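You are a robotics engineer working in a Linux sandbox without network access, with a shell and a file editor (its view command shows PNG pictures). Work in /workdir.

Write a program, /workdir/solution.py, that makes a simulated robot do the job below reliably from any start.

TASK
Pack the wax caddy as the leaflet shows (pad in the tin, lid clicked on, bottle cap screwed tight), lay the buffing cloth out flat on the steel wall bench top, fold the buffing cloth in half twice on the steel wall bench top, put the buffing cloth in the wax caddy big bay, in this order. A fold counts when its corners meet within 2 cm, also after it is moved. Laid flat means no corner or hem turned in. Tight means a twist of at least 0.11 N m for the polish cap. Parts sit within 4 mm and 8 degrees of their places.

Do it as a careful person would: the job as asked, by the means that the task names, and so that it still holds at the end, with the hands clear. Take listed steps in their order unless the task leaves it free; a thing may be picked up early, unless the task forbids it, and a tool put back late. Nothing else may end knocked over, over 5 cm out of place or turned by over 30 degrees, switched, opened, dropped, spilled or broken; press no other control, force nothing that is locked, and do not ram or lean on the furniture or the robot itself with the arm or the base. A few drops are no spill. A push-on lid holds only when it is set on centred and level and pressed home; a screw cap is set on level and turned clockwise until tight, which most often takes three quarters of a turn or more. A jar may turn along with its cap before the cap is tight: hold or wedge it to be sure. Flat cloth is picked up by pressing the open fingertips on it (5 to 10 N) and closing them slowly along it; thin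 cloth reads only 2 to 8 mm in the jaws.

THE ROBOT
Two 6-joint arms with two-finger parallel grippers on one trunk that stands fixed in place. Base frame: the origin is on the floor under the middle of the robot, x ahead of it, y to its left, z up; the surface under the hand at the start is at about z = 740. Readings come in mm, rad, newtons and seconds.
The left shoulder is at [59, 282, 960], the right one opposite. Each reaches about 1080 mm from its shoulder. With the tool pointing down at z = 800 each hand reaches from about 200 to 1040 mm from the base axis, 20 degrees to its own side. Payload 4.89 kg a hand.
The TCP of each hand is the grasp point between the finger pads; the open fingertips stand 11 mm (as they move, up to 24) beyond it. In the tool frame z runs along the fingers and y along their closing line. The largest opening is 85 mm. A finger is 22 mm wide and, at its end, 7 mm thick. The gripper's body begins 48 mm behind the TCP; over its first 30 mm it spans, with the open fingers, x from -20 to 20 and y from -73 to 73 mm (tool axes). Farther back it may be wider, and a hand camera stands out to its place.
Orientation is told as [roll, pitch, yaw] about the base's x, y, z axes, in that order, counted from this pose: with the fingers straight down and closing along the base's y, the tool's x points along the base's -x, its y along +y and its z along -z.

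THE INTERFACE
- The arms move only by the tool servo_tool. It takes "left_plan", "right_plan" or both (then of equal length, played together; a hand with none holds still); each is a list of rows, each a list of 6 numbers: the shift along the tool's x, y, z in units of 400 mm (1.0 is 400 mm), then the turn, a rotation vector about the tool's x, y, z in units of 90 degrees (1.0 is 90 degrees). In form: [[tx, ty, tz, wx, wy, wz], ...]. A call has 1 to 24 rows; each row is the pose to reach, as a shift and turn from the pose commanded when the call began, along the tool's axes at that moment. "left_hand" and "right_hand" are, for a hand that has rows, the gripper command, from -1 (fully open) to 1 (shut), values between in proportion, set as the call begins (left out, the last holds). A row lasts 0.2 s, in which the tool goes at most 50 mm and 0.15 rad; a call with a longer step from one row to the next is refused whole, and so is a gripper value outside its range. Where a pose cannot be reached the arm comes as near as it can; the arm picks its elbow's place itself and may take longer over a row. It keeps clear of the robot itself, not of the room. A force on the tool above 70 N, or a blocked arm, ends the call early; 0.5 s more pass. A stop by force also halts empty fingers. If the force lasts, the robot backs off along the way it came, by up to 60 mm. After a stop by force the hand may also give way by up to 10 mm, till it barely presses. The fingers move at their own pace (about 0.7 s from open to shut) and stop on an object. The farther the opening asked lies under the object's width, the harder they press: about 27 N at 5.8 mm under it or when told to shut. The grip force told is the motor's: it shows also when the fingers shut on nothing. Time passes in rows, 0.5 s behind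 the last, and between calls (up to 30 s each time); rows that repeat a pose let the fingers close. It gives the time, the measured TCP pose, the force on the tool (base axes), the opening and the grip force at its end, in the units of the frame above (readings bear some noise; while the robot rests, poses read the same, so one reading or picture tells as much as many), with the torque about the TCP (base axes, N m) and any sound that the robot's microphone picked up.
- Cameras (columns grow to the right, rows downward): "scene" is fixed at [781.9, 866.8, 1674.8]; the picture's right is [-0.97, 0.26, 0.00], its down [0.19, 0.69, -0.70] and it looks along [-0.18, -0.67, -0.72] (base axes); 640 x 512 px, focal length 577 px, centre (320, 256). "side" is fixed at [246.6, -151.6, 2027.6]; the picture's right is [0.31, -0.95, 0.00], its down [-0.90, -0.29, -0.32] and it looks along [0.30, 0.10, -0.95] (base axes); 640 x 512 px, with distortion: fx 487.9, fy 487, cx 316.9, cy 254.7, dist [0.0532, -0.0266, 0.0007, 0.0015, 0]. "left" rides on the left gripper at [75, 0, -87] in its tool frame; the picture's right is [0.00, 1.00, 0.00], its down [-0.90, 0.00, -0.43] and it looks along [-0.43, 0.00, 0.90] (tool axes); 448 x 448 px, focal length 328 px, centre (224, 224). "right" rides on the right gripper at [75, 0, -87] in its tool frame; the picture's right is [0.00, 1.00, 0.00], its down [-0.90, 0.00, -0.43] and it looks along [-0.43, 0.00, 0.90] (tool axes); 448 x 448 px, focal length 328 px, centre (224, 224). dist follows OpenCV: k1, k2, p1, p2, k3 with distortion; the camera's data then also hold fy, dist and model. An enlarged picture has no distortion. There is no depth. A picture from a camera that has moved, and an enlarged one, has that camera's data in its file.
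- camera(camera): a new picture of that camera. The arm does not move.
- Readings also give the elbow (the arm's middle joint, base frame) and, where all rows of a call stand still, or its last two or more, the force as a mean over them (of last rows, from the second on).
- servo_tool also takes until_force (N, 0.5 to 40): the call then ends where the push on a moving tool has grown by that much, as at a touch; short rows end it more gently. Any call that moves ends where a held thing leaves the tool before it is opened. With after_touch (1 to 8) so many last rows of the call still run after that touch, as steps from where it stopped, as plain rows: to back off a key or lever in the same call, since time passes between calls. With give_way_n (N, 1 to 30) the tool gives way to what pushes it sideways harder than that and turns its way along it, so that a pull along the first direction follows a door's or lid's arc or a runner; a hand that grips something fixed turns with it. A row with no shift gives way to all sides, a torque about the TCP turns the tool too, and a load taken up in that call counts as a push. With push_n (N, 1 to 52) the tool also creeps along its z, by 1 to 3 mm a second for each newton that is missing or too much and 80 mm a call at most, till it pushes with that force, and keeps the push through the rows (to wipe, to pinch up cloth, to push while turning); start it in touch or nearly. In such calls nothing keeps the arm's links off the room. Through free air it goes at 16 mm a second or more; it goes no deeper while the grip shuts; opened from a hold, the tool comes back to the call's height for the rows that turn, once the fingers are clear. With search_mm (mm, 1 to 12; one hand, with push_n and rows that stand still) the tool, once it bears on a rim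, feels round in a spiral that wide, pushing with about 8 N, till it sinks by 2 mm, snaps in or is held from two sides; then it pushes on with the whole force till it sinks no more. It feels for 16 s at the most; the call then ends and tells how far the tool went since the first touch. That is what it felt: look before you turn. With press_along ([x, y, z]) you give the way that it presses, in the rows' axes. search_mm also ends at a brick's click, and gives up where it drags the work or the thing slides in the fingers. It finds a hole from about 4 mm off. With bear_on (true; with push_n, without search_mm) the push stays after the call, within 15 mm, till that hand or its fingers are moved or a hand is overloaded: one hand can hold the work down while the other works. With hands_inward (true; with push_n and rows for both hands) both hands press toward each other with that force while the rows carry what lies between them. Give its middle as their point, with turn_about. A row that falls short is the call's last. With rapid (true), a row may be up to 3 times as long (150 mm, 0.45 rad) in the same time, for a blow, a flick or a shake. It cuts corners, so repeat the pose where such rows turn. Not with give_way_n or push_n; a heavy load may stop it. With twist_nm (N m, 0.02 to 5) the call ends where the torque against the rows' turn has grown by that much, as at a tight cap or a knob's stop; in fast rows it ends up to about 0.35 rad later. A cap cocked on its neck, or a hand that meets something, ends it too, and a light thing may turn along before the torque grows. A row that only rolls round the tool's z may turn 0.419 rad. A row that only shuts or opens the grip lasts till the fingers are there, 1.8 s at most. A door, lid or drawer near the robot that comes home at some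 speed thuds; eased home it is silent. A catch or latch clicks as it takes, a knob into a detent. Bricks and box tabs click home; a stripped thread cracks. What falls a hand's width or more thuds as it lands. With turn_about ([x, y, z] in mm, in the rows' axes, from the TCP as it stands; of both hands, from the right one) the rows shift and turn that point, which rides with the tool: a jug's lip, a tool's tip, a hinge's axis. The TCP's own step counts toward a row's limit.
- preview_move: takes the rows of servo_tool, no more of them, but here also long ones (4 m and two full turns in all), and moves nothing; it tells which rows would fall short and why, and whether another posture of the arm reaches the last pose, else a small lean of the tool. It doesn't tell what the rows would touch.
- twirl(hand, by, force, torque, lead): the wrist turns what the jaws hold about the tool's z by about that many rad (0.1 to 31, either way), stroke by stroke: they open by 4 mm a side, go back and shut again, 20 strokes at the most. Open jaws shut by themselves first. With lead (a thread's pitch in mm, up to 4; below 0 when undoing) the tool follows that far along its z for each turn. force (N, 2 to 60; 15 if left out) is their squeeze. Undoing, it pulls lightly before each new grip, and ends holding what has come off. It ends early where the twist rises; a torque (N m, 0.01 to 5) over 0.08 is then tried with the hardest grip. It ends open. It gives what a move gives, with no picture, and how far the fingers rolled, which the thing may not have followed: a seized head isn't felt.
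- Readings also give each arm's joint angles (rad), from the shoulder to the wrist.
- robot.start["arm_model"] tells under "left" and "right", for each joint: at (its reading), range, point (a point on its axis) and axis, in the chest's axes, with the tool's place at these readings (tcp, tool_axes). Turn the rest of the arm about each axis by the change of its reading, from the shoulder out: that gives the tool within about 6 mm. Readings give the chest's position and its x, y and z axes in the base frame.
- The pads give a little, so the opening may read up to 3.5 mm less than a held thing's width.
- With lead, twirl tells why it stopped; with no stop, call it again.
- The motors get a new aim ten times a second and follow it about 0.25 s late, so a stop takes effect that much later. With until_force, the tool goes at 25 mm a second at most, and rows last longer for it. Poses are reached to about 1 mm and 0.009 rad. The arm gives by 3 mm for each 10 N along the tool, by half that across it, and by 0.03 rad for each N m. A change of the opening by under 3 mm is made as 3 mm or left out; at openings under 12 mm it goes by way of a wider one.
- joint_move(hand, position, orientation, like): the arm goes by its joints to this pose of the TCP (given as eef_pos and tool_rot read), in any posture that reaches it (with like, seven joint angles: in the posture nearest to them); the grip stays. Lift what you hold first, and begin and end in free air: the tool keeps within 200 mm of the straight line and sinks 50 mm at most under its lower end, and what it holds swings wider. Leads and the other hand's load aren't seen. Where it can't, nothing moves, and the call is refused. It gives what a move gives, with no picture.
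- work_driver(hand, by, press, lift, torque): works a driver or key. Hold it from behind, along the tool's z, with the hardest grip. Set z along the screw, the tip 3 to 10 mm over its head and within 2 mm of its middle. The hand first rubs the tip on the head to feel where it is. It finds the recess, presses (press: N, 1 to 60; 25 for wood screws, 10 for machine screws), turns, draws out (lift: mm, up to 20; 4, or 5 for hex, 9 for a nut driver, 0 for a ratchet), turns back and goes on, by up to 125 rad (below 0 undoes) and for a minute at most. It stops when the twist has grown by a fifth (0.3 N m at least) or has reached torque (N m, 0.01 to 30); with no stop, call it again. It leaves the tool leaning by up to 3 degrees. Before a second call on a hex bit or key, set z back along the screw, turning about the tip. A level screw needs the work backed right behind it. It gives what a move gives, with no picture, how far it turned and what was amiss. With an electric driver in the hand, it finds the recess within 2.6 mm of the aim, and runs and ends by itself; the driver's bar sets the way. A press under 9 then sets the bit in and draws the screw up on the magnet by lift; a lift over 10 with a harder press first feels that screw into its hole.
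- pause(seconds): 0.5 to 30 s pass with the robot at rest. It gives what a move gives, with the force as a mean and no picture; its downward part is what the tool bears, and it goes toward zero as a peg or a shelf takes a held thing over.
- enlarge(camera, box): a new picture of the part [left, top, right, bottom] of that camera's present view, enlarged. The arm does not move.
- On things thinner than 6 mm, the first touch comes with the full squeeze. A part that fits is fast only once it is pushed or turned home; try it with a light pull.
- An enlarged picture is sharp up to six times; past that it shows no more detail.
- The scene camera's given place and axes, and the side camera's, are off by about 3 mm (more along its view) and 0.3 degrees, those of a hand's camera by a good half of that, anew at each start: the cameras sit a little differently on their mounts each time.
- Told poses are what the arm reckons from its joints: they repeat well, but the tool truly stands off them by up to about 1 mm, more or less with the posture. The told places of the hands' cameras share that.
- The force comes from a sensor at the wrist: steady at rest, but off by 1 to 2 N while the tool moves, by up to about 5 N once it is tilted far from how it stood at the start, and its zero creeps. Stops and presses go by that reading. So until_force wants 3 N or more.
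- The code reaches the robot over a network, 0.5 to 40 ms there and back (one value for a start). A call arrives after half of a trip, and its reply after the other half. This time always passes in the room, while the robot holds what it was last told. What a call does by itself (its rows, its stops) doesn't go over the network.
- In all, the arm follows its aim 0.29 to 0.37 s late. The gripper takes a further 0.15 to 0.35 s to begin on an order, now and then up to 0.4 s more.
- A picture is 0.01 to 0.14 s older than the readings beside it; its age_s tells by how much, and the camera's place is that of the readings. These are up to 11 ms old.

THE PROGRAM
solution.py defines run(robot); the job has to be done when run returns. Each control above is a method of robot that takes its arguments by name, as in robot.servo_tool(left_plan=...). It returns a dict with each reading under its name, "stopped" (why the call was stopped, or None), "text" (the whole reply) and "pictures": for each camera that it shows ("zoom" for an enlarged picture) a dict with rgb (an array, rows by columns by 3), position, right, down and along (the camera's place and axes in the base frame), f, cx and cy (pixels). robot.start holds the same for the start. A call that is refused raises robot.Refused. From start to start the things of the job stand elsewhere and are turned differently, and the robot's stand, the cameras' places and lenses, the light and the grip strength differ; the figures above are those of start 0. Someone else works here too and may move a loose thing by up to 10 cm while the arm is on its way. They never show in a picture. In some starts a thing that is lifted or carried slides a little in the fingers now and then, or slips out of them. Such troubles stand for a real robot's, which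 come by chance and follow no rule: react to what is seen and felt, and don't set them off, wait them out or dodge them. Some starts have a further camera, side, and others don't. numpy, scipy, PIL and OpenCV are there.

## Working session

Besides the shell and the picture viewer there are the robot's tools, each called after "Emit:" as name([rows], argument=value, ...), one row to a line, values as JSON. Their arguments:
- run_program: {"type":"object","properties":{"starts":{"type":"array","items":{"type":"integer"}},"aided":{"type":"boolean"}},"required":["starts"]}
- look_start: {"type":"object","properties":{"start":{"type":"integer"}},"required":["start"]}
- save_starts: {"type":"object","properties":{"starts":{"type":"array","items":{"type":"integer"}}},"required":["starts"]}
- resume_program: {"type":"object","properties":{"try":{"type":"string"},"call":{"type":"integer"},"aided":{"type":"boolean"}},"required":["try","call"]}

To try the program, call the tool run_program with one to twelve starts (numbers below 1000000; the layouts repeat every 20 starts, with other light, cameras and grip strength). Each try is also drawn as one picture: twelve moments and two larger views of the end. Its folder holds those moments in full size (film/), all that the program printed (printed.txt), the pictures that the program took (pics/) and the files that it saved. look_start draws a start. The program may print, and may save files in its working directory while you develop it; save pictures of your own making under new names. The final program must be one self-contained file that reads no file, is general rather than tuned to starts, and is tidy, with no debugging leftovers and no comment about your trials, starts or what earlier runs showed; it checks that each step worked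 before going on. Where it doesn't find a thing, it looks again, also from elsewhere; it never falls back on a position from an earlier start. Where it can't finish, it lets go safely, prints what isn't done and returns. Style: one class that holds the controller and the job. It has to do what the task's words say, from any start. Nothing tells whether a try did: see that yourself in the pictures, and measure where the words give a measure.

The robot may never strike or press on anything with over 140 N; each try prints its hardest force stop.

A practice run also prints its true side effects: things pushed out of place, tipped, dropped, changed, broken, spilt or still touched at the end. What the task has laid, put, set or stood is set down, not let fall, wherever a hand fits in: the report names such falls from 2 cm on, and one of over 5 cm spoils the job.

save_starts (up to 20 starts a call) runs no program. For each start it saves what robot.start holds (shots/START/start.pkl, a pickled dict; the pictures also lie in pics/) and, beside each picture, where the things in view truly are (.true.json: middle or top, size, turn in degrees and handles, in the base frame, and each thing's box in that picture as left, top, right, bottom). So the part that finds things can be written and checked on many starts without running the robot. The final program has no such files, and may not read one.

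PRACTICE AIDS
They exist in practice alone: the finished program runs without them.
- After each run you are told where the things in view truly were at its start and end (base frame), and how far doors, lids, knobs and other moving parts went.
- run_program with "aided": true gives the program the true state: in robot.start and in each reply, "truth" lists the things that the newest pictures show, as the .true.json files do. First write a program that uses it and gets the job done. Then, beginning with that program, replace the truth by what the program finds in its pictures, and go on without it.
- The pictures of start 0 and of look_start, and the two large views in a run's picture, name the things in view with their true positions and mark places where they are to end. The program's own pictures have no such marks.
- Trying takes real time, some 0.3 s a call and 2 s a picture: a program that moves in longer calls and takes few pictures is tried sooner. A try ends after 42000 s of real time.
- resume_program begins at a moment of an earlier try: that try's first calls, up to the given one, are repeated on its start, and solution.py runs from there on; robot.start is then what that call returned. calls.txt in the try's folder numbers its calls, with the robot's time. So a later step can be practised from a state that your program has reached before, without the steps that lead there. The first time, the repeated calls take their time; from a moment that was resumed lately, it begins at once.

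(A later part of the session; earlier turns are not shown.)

```bash
cd /workdir && cut -c1-330 runs/055_start85/log.txt; ls runs/055_start85
```

```text
[   0 224.0] VAR src='/workdir/runs/046_start85',R=5,STOW=1,PEEK=True
[  20 231.3] VIEW p1 0.968 0.97 760.0 1.1T0 1.9T1 2.2T2 3.9 4.6 [[704, 155, 741], [703, -127, 742], [409, -126, 741], [428, 147, 760]]
[  20 231.3] flat? side 273 dent 4 ['7', '27B', '9', '8']
[  20 231.3] UNCURL [406.5 166.5]
[  25 233.2] spots {'right': (array([547., 154.]), 90)}
[  92 243.9] shut | r [547.3, 155.2, 765.5] F[1.0, 0.4, 6.6] o1.1 g1.0  
[  98 245.1] trial | r [546.8, 154.8, 782.1] F[0.3, 0.5, -0.4] o0.7 g0.1  
[ 123 250.5]   !STOP ['fly', 'spot_cloth', 'view_cloth', 'flatten']  ['left hand out of reach, approached as far as the arm can: row 4 (row 4: the arm would meet the other arm; short by 28.0 mm and 0.017 rad)']
[ 126 251.4]   !STOP ['fly', 'view_cloth', 'flatten', 'run']  ['left hand out of reach, approached as far as the arm can: row 1 (row 1: the arm would meet the other arm; short by 73.0 mm and 0.105 rad)']
[ 129 252.2]   !STOP ['fly', 'view_cloth', 'flatten', 'run']  ['left hand out of reach, approached as far as the arm can: row 1 (row 1: the arm would meet the other arm; short by 87.0 mm and 0.087 rad)']
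[ 133 253.1]   !STOP ['fly', 'view_cloth', 'flatten', 'run']  ['left hand out of reach, approached as far as the arm can: row 1 (row 1: the arm would meet the other arm; short by 89.0 mm and 0.14 rad)']
[ 137 253.9]   !STOP ['fly', 'view_cloth', 'flatten', 'run']  ['left hand out of reach, approached as far as the arm can: row 1 (row 1: the arm would meet the other arm; short by 61.0 mm and 0.227 rad)']
[ 138 253.9] VIEW p6 0.406 0.97 760.0 1.5 2.5 3.0 3.1 3.9 [[700, 166, 741], [703, -120, 742], [408, -118, 741], [426, 151, 760]]
[ 138 253.9] pair 6.6 -1
[ 138 253.9] SPREAD
[ 138 253.9] spots {'left': (array([467., 156.]), 83), 'right': (array([439., -14.]), -102)}
[ 145 255.9]   !STOP ['fly', 'touch', 'pinch', 'take_hem']  ['left hand out of reach, approached as far as the arm can: row 1 (row 1: the arm would meet the other arm; short by 47.0 mm and 0.297 rad)']
[ 154 259.4] blocked | l [466.1, 158.3, 822.5] F[1.8, 0.5, -19.1] o36.4 g0.1 | r [439.9, -13.2, 839.1] F[-2.0, -1.5, 19.9] o36.0 g0.0  
[ 177 267.1] VIEW p11 0.968 0.97 760.0 0.8T0 1.0T2 1.5T1 4.1 4.2 [[700, 166, 741], [703, -120, 742], [408, -118, 741], [426, 151, 760]]
[ 177 267.1] flat? side 267 dent 3 ['6', '29B', '8', '8']
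[ 177 267.1] UNCURL [402.7 170. ]
[ 181 269.1] spots {'right': (array([543., 160.]), 91)}
[ 264 279.8] shut | r [543.5, 160.0, 765.8] F[1.2, 0.5, 6.5] o2.2 g4.0  
[ 276 281.0] trial | r [543.3, 159.5, 782.3] F[0.4, -0.2, -0.4] o2.2 g4.1  
[ 323 286.6] strip 6 | l [517.5, 203.2, 822.2] F[-0.2, 1.3, 0.8] o70.6 g0.1 | r [555.0, 143.6, 812.1] F[-0.6, 1.1, 0.8] o2.2 g4.1  
[ 331 287.8] strip 6 | l [516.5, 175.0, 784.2] F[-0.5, 1.0, 1.1] o70.6 g0.0 | r [555.2, 143.9, 813.2] F[-1.2, 0.9, 0.5] o2.2 g4.0  
[ 344 289.4] strip 6 | l [517.0, 139.0, 784.0] F[-0.6, 1.5, 0.8] o70.6 g0.0 | r [555.2, 143.8, 812.0] F[-1.8, 1.2, 1.3] o2.2 g3.9  
[ 346 289.4] s6 | l [517.0, 139.0, 784.0] F[-0.6, 1.5, 0.8] o70.6 g0.0 | r [555.2, 143.8, 812.0] F[-1.8, 1.2, 1.3] o2.2 g3.9  
[ 346 289.4]    true [[686.0, 186.0, 741.0], [702.0, -106.0, 743.0], [407.0, -103.0, 741.0], [465.0, 161.0, 759.0]] 792.0
[ 356 290.7] strip 36 | l [502.4, 148.2, 780.5] F[-0.3, 1.2, 0.4] o44.3 g0.0 | r [555.3, 143.8, 807.6] F[-1.1, 0.9, 1.4] o2.2 g4.3  
[ 357 290.7] s36 | l [502.4, 148.2, 780.5] F[-0.3, 1.2, 0.4] o44.3 g0.0 | r [555.3, 143.8, 807.6] F[-1.1, 0.9, 1.4] o2.2 g4.3  
[ 357 290.7]    true [[687.0, 185.0, 741.0], [702.0, -106.0, 743.0], [407.0, -103.0, 741.0], [457.0, 163.0, 761.0]] 788.0
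[ 374 292.7] strip 52 | l [491.6, 159.4, 769.0] F[0.6, 0.5, 0.7] o2.5 g16.5 | r [554.2, 146.0, 792.6] F[-1.7, 1.1, 0.6] o2.2 g4.1  
[ 375 292.7] s52 | l [491.6, 159.4, 769.0] F[0.6, 0.5, 0.7] o2.5 g16.5 | r [554.2, 146.0, 792.6] F[-1.7, 1.1, 0.6] o2.2 g4.1  
[ 375 292.7]    true [[687.0, 185.0, 741.0], [702.0, -106.0, 743.0], [407.0, -104.0, 741.0], [448.0, 152.0, 774.0]] 774.0
[ 383 293.8] strip 66 | l [476.2, 160.6, 767.0] F[0.0, 0.9, 0.5] o4.7 g0.5 | r [555.2, 151.4, 781.9] F[-0.7, 0.9, 0.8] o2.2 g3.6  
[ 384 293.8] s66 | l [476.2, 160.6, 767.0] F[0.0, 0.9, 0.5] o4.7 g0.5 | r [555.2, 151.4, 781.9] F[-0.7, 0.9, 0.8] o2.2 g3.6  
[ 384 293.8]    true [[691.0, 183.0, 741.0], [702.0, -106.0, 742.0], [407.0, -104.0, 741.0], [444.0, 149.0, 774.0]] 774.0
[ 398 295.2] strip 92 | l [450.9, 160.4, 766.7] F[-0.2, 1.0, 0.6] o4.3 g0.1 | r [555.1, 153.5, 777.2] F[-0.2, 0.4, 0.6] o2.2 g4.4  
[ 400 295.2] s92 | l [450.9, 160.4, 766.7] F[-0.2, 1.0, 0.6] o4.3 g0.1 | r [555.1, 153.5, 777.2] F[-0.2, 0.4, 0.6] o2.2 g4.4  
[ 400 295.2]    true [[691.0, 183.0, 741.0], [702.0, -106.0, 742.0], [407.0, -104.0, 741.0], [428.0, 158.0, 780.0]] 780.0
[ 414 296.7] strip 92 | l [451.1, 161.5, 764.7] F[-0.3, 0.8, 0.7] o1.4 g25.9 | r [555.2, 153.6, 777.1] F[-0.2, 0.1, 0.6] o2.2 g3.9  
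[ 415 296.7] s92 | l [451.1, 161.5, 764.7] F[-0.3, 0.8, 0.7] o1.4 g25.9 | r [555.2, 153.6, 777.1] F[-0.2, 0.1, 0.6] o2.2 g3.9  
[ 415 296.7]    true [[691.0, 183.0, 741.0], [702.0, -106.0, 742.0], [407.0, -104.0, 741.0], [425.0, 165.0, 774.0]] 774.0
[ 434 298.5] strip 135 | l [407.6, 159.8, 766.5] F[-0.1, 1.2, 0.8] o5.8 g0.0 | r [554.5, 154.4, 776.9] F[0.6, 0.5, 1.0] o2.2 g3.7  
[ 435 298.5] s135 | l [407.6, 159.8, 766.5] F[-0.1, 1.2, 0.8] o5.8 g0.0 | r [554.5, 154.4, 776.9] F[0.6, 0.5, 1.0] o2.2 g3.7  
[ 435 298.5]    true [[691.0, 183.0, 741.0], [702.0, -106.0, 742.0], [407.0, -104.0, 741.0], [434.0, 182.0, 756.0]] 759.0
[ 495 307.6]   !STOP ['fly', 'spot_cloth', 'view_cloth', 'flatten']  ['left hand out of reach, approached as far as the arm can: row 4 (row 4: the arm would meet the other arm; short by 15.0 mm and 0.0 rad)']
[ 500 308.6]   !STOP ['fly', 'view_cloth', 'flatten', 'run'] stopped in row 2 (left hand): the force on the tool passed its limit at 103 N (the readings are from after the stop) (hand on the other arm); the commanded pose ['hardest press of base, trunk or arm so far: 81 N', 'stops so far: 1, the hardest at 103 N']
[ 503 309.5]   !STOP ['fly', 'view_cloth', 'flatten', 'run'] stopped in row 2 (left hand): the force on the tool passed its limit at 113 N (the readings are from after the stop) (hand on the other arm); the commanded pose ['hardest press of base, trunk or arm so far: 81 N', 'stops so far: 2, the hardest at 113 N']
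[ 507 310.4]   !STOP ['fly', 'view_cloth', 'flatten', 'run'] stopped in row 2 (left hand): the force on the tool passed its limit at 103 N (the readings are from after the stop) (hand on the other arm); the commanded pose ['left hand out of reach, approached as far as the arm can: row 2 (row 2: the arm would meet the other arm; 
[ 510 311.0]   !STOP ['fly', 'view_cloth', 'flatten', 'run'] stopped in row 1 (left hand): the arm was blocked (hand on the other arm); the commanded pose is now the measured one ['hardest press of base, trunk or arm so far: 81 N', 'stops so far: 4, the hardest at 113 N']
[ 511 311.0] VIEW p23 0.643 0.97 757.0 2.8 6.3 6.4 6.9 8.5 [[671, 192, 741], [704, -96, 743], [410, -118, 741], [401, 170, 757]]
[ 512 311.0] pair 12.9 -1
[ 512 311.0] SPREAD
[ 512 311.0] spots {'left': (array([525., 119.]), -47), 'right': (array([442., -77.]), -107)}
[ 518 313.1]   !STOP ['fly', 'touch', 'pinch', 'take_hem']  ['left hand out of reach, approached as far as the arm can: row 1 (row 1: the arm would meet the other arm; short by 76.0 mm and 0.262 rad)', 'right hand out of reach, approached as far as the arm can: row 1 (row 1: the arm would meet the other arm; short by 13.0 mm and
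[ 521 313.9]   !STOP ['fly', 'touch', 'pinch', 'take_hem']  ['left hand out of reach, approached as far as the arm can: row 1 (row 1: the arm would meet the other arm; short by 28.0 mm and 0.07 rad)', 'hardest press of base, trunk or arm so far: 81 N', 'stops so far: 4, the hardest at 113 N']
[ 645 326.6] shut | l [518.2, 102.7, 765.4] F[-0.3, -0.6, 6.8] o3.2 g4.2 | r [450.1, -60.5, 765.7] F[0.8, -0.6, 6.8] o3.6 g4.2  
[ 669 328.0] trial | l [517.3, 102.5, 787.6] F[-0.2, -0.7, -0.5] o1.4 g26.0 | r [449.1, -60.2, 787.8] F[0.2, -0.3, 0.0] o2.2 g25.7  
[ 696 329.6] trial | l [518.8, 102.3, 834.9] F[-0.4, -0.3, -0.6] o1.4 g25.8 | r [449.8, -60.6, 835.8] F[0.2, -0.5, 0.0] o2.2 g25.9  
[ 784 334.4] lifted | l [566.2, 93.3, 1089.5] F[-0.4, -0.4, -0.4] o1.4 g25.7 | r [564.3, -73.6, 1090.2] F[0.4, 0.0, 0.1] o2.2 g25.7  
[ 806 336.0] taut 194 | l [564.8, 106.7, 1089.8] F[-0.3, -2.6, -0.3] o2.2 g26.6 | r [564.3, -87.4, 1091.1] F[0.5, 2.0, -0.5] o2.5 g25.4 stopped in row 5 (right hand): the force on the tool changed by as muc 
[ 806 336.0] FLING
[ 870 340.6] drawn | l [727.6, 101.4, 835.0] F[-0.4, -1.8, -0.3] o1.4 g25.9 | r [727.7, -82.7, 834.3] F[0.9, 0.5, 0.0] o2.2 g25.9  
[1028 356.0] VIEW p28 0.362 0.37 773.0 1.2T1 2.2T2 2.9 5.8T3 8.2 [[696, 210, 759], [632, -43, 742], [771, -133, 741], [637, 85, 758]]
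[1028 356.0] pair 6.8 1
[1028 356.0] SPREAD
[1028 356.0] spots {'left': (array([707., 175.]), -3), 'right': (array([653., -22.]), -23)}
[1175 368.4] shut | l [702.7, 157.6, 766.6] F[0.2, 0.9, 6.7] o2.9 g4.4 | r [658.6, -4.3, 765.5] F[1.5, 0.6, 6.0] o2.9 g4.1  
[1192 369.8] trial | l [701.9, 157.3, 788.6] F[0.1, -0.4, -0.5] o2.9 g3.8 | r [658.1, -4.5, 787.5] F[1.1, 0.1, -0.6] o2.9 g3.1  
[1216 371.4] trial | l [702.5, 157.9, 836.7] F[0.0, -0.5, -0.2] o2.9 g4.0 | r [658.4, -4.5, 835.2] F[0.7, 0.5, -0.2] o2.9 g3.6  
[1273 374.5] lifted | l [565.1, 90.3, 1090.5] F[0.3, -0.5, -0.4] o2.9 g4.1 | r [563.7, -70.9, 1089.2] F[-0.1, -0.2, 0.2] o2.9 g3.5  
[1309 376.6] taut 220 | l [564.8, 120.1, 1089.5] F[-0.5, -3.2, 0.3] o2.5 g24.3 | r [565.5, -100.0, 1089.8] F[0.6, 2.7, -0.4] o2.9 g3.9 stopped in row 8 (right hand): the force on the tool changed by as muc 
[1309 376.6] FLING
[1358 380.7] drawn | l [403.2, 117.4, 835.2] F[0.1, -1.4, 0.0] o2.5 g26.0 | r [401.9, -97.9, 835.3] F[0.9, 1.1, 0.3] o2.9 g3.5  
[1446 388.0] FAILED Unfinished('the cloth could not be laid flat') Traceback (most recent call last):
  File "solution.py", line 1461, in run
    if V.get('R'): s.rounds=ROUNDS-V['R']; s.flatten()
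                                           ~~~~~~~~~^^
  File "solution.py", line 1201, in flatten
    raise Unfinished("the cloth could not be laid flat")
<run_path>.Unfinished: the cloth could not be laid flat

calls.txt
film
film.png
log.txt
p001_spot_cloth_.json
p001_spot_cloth_.png
p002_view_cloth_.json
p002_view_cloth_.png
p003_view_cloth_.json
p003_view_cloth_.png
p004_view_cloth_.json
p004_view_cloth_.png
p005_view_cloth_.json
p005_view_cloth_.png
p006_spot_cloth_.json
p006_spot_cloth_.png
p007_view_cloth_.json
p007_view_cloth_.png
p008_view_cloth_.json
p008_view_cloth_.png
p009_view_cloth_.json
p009_view_cloth_.png
p010_view_cloth_.json
p010_view_cloth_.png
p011_spot_cloth_.json
p011_spot_cloth_.png
p012_view_cloth_.json
p012_view_cloth_.png
p013_view_cloth_.json
p013_view_cloth_.png
p014_view_cloth_.json
p014_view_cloth_.png
p015_view_cloth_.json
p015_view_cloth_.png
p016_peek_s6.json
p016_peek_s6.png
p017_peek_s36.json
p017_peek_s36.png
p018_peek_s52.json
p018_peek_s52.png
p019_peek_s66.json
p019_peek_s66.png
p020_peek_s92.json
p020_peek_s92.png
p021_peek_s92.json
p021_peek_s92.png
p022_peek_s135.json
p022_peek_s135.png
p023_spot_cloth_.json
p023_spot_cloth_.png
p024_view_cloth_.json
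p024_view_cloth_.png
p025_view_cloth_.json
p025_view_cloth_.png
p026_view_cloth_.json
p026_view_cloth_.png
p027_view_cloth_.json
p027_view_cloth_.png
p028_spot_cloth_.json
p028_spot_cloth_.png
p029_view_cloth_.json
p029_view_cloth_.png
p030_view_cloth_.json
p030_view_cloth_.png
p031_view_cloth_.json
p031_view_cloth_.png
p032_view_cloth_.json
p032_view_cloth_.png
pics
printed.txt
solution.py
```

```bash
cd /workdir && cat src/50_outline.py src/20_camera.py; python3 montage.py m1.png 4 400 runs/055_start85/p001*.png runs/055_start85/p01[6-9]*.png runs/055_start85/p02[0-3]*.png runs/055_start85/p02[4-6]*.png
```

```text
    # ----------------------------------------------------------- seeing the cloth

    def trace(self, views, middle, half):
        """The cloth's outline, anticlockwise in steps of 1 mm, and its height, from the shift between views."""
        points = self.grid(middle - half, middle + half, 1.0)
        tints = np.array([self.tint(cv2.GaussianBlur(self.sample(pic, points, TABLE + 1), (0, 0), 0.8), "purple")
                          for pic in views])
        merged = self.mean_seen(tints)
        cells = self.outline(merged > 0.5).astype(float)
        if len(cells) < 200:
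            raise Unfinished("the cloth was lost from view")
        if cv2.contourArea(cells.astype(np.float32), True) < 0:
            cells = cells[::-1]
        cells = ndimage.gaussian_filter1d(cells, 1.2, axis=0, mode="wrap")
        run = np.cumsum(np.linalg.norm(cells - np.roll(cells, 1, 0), axis=1))
        cells = np.stack([np.interp(np.arange(run[-1]), run, column, period=run[-1]) for column in cells.T], -1)
        outward = self.turned(np.roll(cells, -3, 0) - np.roll(cells, 3, 0), -QUARTER)
        outward /= np.linalg.norm(outward, axis=1, keepdims=True) + 1e-6
        cells += 0.5 * outward
        shifts, slants = [], []
        for pic, tint in zip(views, tints):
            mask = np.zeros(merged.shape, np.uint8)
            cv2.fillPoly(mask, [self.outline(np.where(np.isnan(tint), merged, tint) > 0.5)[:, ::-1].copy()], 1)
            depth = cv2.distanceTransform(mask, cv2.DIST_L2, 5) - cv2.distanceTransform(1 - mask, cv2.DIST_L2, 5)
            shifts.append(ndimage.map_coordinates(cv2.GaussianBlur(depth, (0, 0), 1), cells.T, order=1))
            slants.append(((points[0, 0] + cells - pic["position"][:2]) * outward).sum(1) / (pic["position"][2] - TABLE))
        slants = np.array(slants) - np.mean(slants, 0)
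        heights = (np.array(shifts) * slants).sum(0) / ((slants ** 2).sum(0) + 1e-6)
        return points[0, 0] + cells, heights - np.clip(np.percentile(heights, 15), -3, 2)

    def corners(self, heights):
        """The points of the outline; doubt is small where it is square, sharp and low, as a free corner is."""
        border, count = self.cloth, len(self.cloth)
        ahead, behind = np.roll(border, -14, 0) - border, border - np.roll(border, 14, 0)
        bend = self.wrap(self.bearing(ahead.T) - self.bearing(behind.T))
        found = []
        for index in np.nonzero((bend == ndimage.maximum_filter1d(bend, 41, mode="wrap")) & (bend > 0.5))[0]:
            legs = [border[(index + side * np.arange(5, 26)) % count] for side in (1, -1)]
            ways = [self.unit(leg[11:].mean(0) - leg[:10].mean(0)) for leg in legs]
            crooked = max(np.std(leg @ self.turned(way, QUARTER)) for leg, way in zip(legs, ways))
            angle = self.wrap(self.bearing(ways[1]) - self.bearing(ways[0]) - QUARTER)
            inward = self.turned(ways[0], (angle + QUARTER) / 2)
            doubt = abs(angle) / 0.35 + crooked / 1.5 + self.bulk(heights, index)
            found.append(Corner(border[index] - 1.5 * inward, ways, inward, index, doubt))
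        return found

    @staticmethod
    def bulk(heights, index):
        """A measure of how high the outline stands round one of its points."""
        near, far = (np.clip(heights.take(index + np.arange(-span, span + 1), mode="wrap"), 0, 20).mean()
                     for span in (12, 40))
        return near / 3 + far / 8

    def share(self):
        """How much of the cloth's area its outline holds."""
        return cv2.contourArea(self.cloth.astype(np.float32)) / CLOTH ** 2

    def skew(self):
        """By how much the sides of the outline are turned from the base's axes."""
        return self.wrap(np.radians(cv2.minAreaRect(self.cloth.astype(np.float32))[2]), QUARTER)

    def squared(self):
        """The outline turned square to the base, and the indices of its four outermost points."""
        square = self.turned(self.cloth, -self.skew())
        return square, (square @ DIAGONALS.T).argmax(0)

    def tips(self, heights):
        """The outline's four tips; a corner that is turned in makes a blunt one."""
        square, _ = self.squared()
        for way in DIAGONALS:
            depth = (square @ way).max() - square @ way
            place = (square[depth < 90] * np.sign(way)).max(0) * np.sign(way)
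            yield Tip(self.turned(place, self.skew()), np.ptp(square[depth < 10] @ self.turned(way, QUARTER)) > 34,
                      ((place - square) @ way).min() + 1.5 * heights[depth < 5].mean())

    def lies_flat(self, tips):
        """Tells whether the outline is the whole square, with four sharp corners and no dent in a hem."""
        square, indices = self.squared()
        ends = square[indices].astype(np.float32)
        dent = max(cv2.pointPolygonTest(ends, tuple(xy), True) for xy in square[::4])
        side = np.linalg.norm(ends - np.roll(ends, 1, 0), axis=1).min()
        if self.share() > 0.9: self.log("flat? side %.0f dent %.0f" % (side, dent), ["%.0f%s" % (t.flaw, "B" * int(t.blunt)) for t in tips])  # dev
        return not any(tip.blunt for tip in tips) and self.share() > 0.965 and side > CLOTH - 17 and dent < 9

    def spot_cloth(self, hand, around, half):
        """Looks down on where the cloth should be, or searches the bench; gives the picture and its middle."""
        for _ in range(4):
            self.fly({hand: self.detour(hand, self.vantage(hand, around, 520), 900),
                      OTHER[hand]: self.detour(OTHER[hand], self.at(PARKED[OTHER[hand]], 1040, 0.0), 900)}, {hand: 85})
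            pic = self.picture(hand, [*around, TABLE], half)
            found = self.find_heap([pic])
            if not found:
                self.survey([])
            middle = (self.cloth.min(0) + self.cloth.max(0)) / 2
            if found and np.abs(self.cloth - around).max() < half - 15:
                return pic, middle
            around, half = middle, 310
        raise Unfinished("the cloth could not be seen as a whole")

    def view_cloth(self, around):
        """Traces the cloth from above and from four sides; gives the heights along its outline."""
        pic, middle = self.spot_cloth("left", around, 310)
        views = [pic]
        for offset in ((-190, 0), (0, -190), (190, 0), (0, 190)):
            self.fly({"left": [self.vantage("left", middle, 410, offset)]})
            views.append(self.picture("left", [*middle, TABLE], 250))
        self.cloth, heights = self.trace(views, middle, 270)
        return heights

    def gauge(self, hand, around, half):
        """Measures the flat or folded cloth: the middles of its left, near, right and far side, and its size.

        The two views are half a turn apart, so that the camera's own error cancels."""
        middles, sizes = [], []
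        for yaw in (QUARTER, -QUARTER):
            self.fly({hand: self.detour(hand, self.eye(around, 200 + 1.5 * half, yaw=yaw), 900),
                      OTHER[hand]: self.detour(OTHER[hand], self.at(PARKED[OTHER[hand]], 1040, 0.0), 900)}, {hand: 85})
            self.note(self.robot.pause(seconds=0.5))
            pic = self.picture(hand, [*around, TABLE], half)
            if not self.find_heap([pic]):
                return None, np.zeros(2)
            self.cloth = self.trace([pic], around, half)[0]
            square, tips = self.squared()
            halves = (square[tips] + square[np.roll(tips, -1)]) / 2
            middles.append(self.cloth[np.linalg.norm(square - halves[:, None], axis=2).argmin(1)])
            sizes.append(np.ptp(square, axis=0))
        self.gauged(middles, sizes)  # dev
        return np.mean(middles, 0), np.mean(sizes, 0)

    def outermost(self, pic, around, way):
        """The corner of the lying cloth that is near around and points this way, or None."""
        points = self.grid(around - 35, around + 35, 0.7)
        purple = cv2.blur(np.nan_to_num(self.tint(self.sample(pic, points, TABLE + 2), "purple")), (3, 3)) > 0.5
        if purple.mean() < 0.02:
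            return None
        corner = points[purple][(points[purple] @ way).argmax()]
        return corner if np.abs(corner - around).max() < 32 else None

    # ------------------------------------------------------------------- cameras

    def picture(self, hand, around=None, half=None):
        """A hand camera's whole view, the open fingers blanked; or half (mm) each side of a point, enlarged."""
        if around is None:
            pic = self.note(self.robot.camera(camera=hand))["pictures"][hand]
            image = pic["rgb"].astype(np.float32)
            image[262:, :125] = image[262:, 325:] = image[425:] = np.nan
            return {**pic, "image": image}
        pose = self.pose(hand)
        axes = self.axes(pose)
        lens = {"position": pose[:3] + axes @ LENS, "right": axes[:, 1], "down": axes @ [-0.902, 0, -0.431],
                "along": axes @ [-0.431, 0, 0.902], "f": 328, "cx": 224, "cy": 224}
        size = np.clip(half * 328 / ((np.asarray(around) - lens["position"]) @ lens["along"]), 38, 223)
        middle = np.clip(self.project(lens, around), size, 448 - size)
        box = [int(round(edge)) for edge in (*(middle - size), *(middle + size))]
        pic = self.note(self.robot.enlarge(camera=hand, box=box))["pictures"]["zoom"]
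        return {**pic, "image": pic["rgb"].astype(np.float32)}

    def eye(self, xy, height, offset=(0, 0), yaw=0.0):
        """The pose in which the camera, so high over the bench and so far aside, sees xy clear of the fingers."""
        pose = np.array([0, 0, 0, -np.arctan2(offset[1], height), 0.235 + np.arctan2(offset[0], height), yaw])
        pose[:3] = [*(xy + self.turned(offset, yaw)), TABLE + height] - self.axes(pose) @ LENS
        return pose

    def vantage(self, hand, xy, height, offset=(0, 0)):
        """Like eye, but from as much nearer to the arm's base as its reach needs."""
        while self.span(hand, self.eye(xy, height, offset)) > 790 and np.linalg.norm(offset) < 400:
            offset = offset + 10 * self.unit(ARM_BASE[hand] - xy - offset)
        return self.eye(xy, height, offset)

    def overhead(self, xy, z, yaw):
        """The upright pose in which the camera stands over a point of the level z."""
        return self.at(xy + self.turned([LENS[0] - 10, 0], yaw), z + 190 + LENS[2], yaw)

    @staticmethod
    def project(pic, points):
        """Pixel coordinates (column, row) of points of the base frame."""
        ray = np.asarray(points, float) - pic["position"]
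        depth = np.maximum(ray @ pic["along"], 1e-3)
        return np.stack([pic["cx"] + pic["f"] * (ray @ pic["right"]) / depth,
                         pic["cy"] + pic["f"] * (ray @ pic["down"]) / depth], -1) - 0.5

    @staticmethod
    def grid(low, high, pitch):
        return np.moveaxis(np.mgrid[low[0]:high[0]:pitch, low[1]:high[1]:pitch], 0, -1)

    def sample(self, pic, points, z):
        """The colours at these points of the level z; NaN where the picture does not show them."""
        pixels = self.project(pic, np.concatenate([points, np.full((*points.shape[:-1], 1), z)], -1))
        return cv2.remap(pic["image"], pixels.astype(np.float32), None, cv2.INTER_LINEAR, borderValue=[np.nan] * 3)

    @staticmethod
    def tint(colours, name):
        """How clearly colours are of this kind: 0.5 is the border, 0 and 1 are sure."""
        red, green, blue = np.moveaxis(colours, -1, 0)
        top = np.maximum(np.maximum(red, green), blue) + 10
        excess = {
            "yellow": lambda: np.minimum(np.minimum(red, green) - blue - 0.18 * top, green - 0.7 * red) / top,
            "orange": lambda: np.minimum(red - blue - 0.45 * top, 0.75 * red - green) / top,
            "green": lambda: (green - np.maximum(red, blue)) / top - 0.08,
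            "blue": lambda: np.minimum(blue - red - 0.2 * top, green - red) / top,
            "purple": lambda: (np.minimum(red, blue) - green) * 3 / (red + green + blue + 30) - 0.17,
            "bluish": lambda: (blue - red) / top + 0.02,
            "dark": lambda: np.minimum((150 - top) / 400, np.minimum(red - green, red - blue) / top + 0.15),
            "white": lambda: np.minimum((top - 125) / 400, np.minimum(red, blue) / top - 0.54),
        }[name]()
        return np.clip(0.5 + 5 * excess, 0, 1)

    @staticmethod
    def mean_seen(layers, fewest=1):
        """The mean over the views that show a point; 0 where too few of them do."""
        seen = np.isfinite(layers).sum(0)
        return np.nansum(layers, 0) / np.maximum(seen, 1) * (seen >= fewest)

    @staticmethod
    def outline(mask):
        """The border of the largest patch of a mask, as array indices."""
        borders = cv2.findContours(mask.astype(np.uint8), cv2.RETR_EXTERNAL, cv2.CHAIN_APPROX_NONE)[0]
        return max(borders, key=cv2.contourArea)[:, 0, ::-1] if borders else np.zeros((0, 2), int)
```

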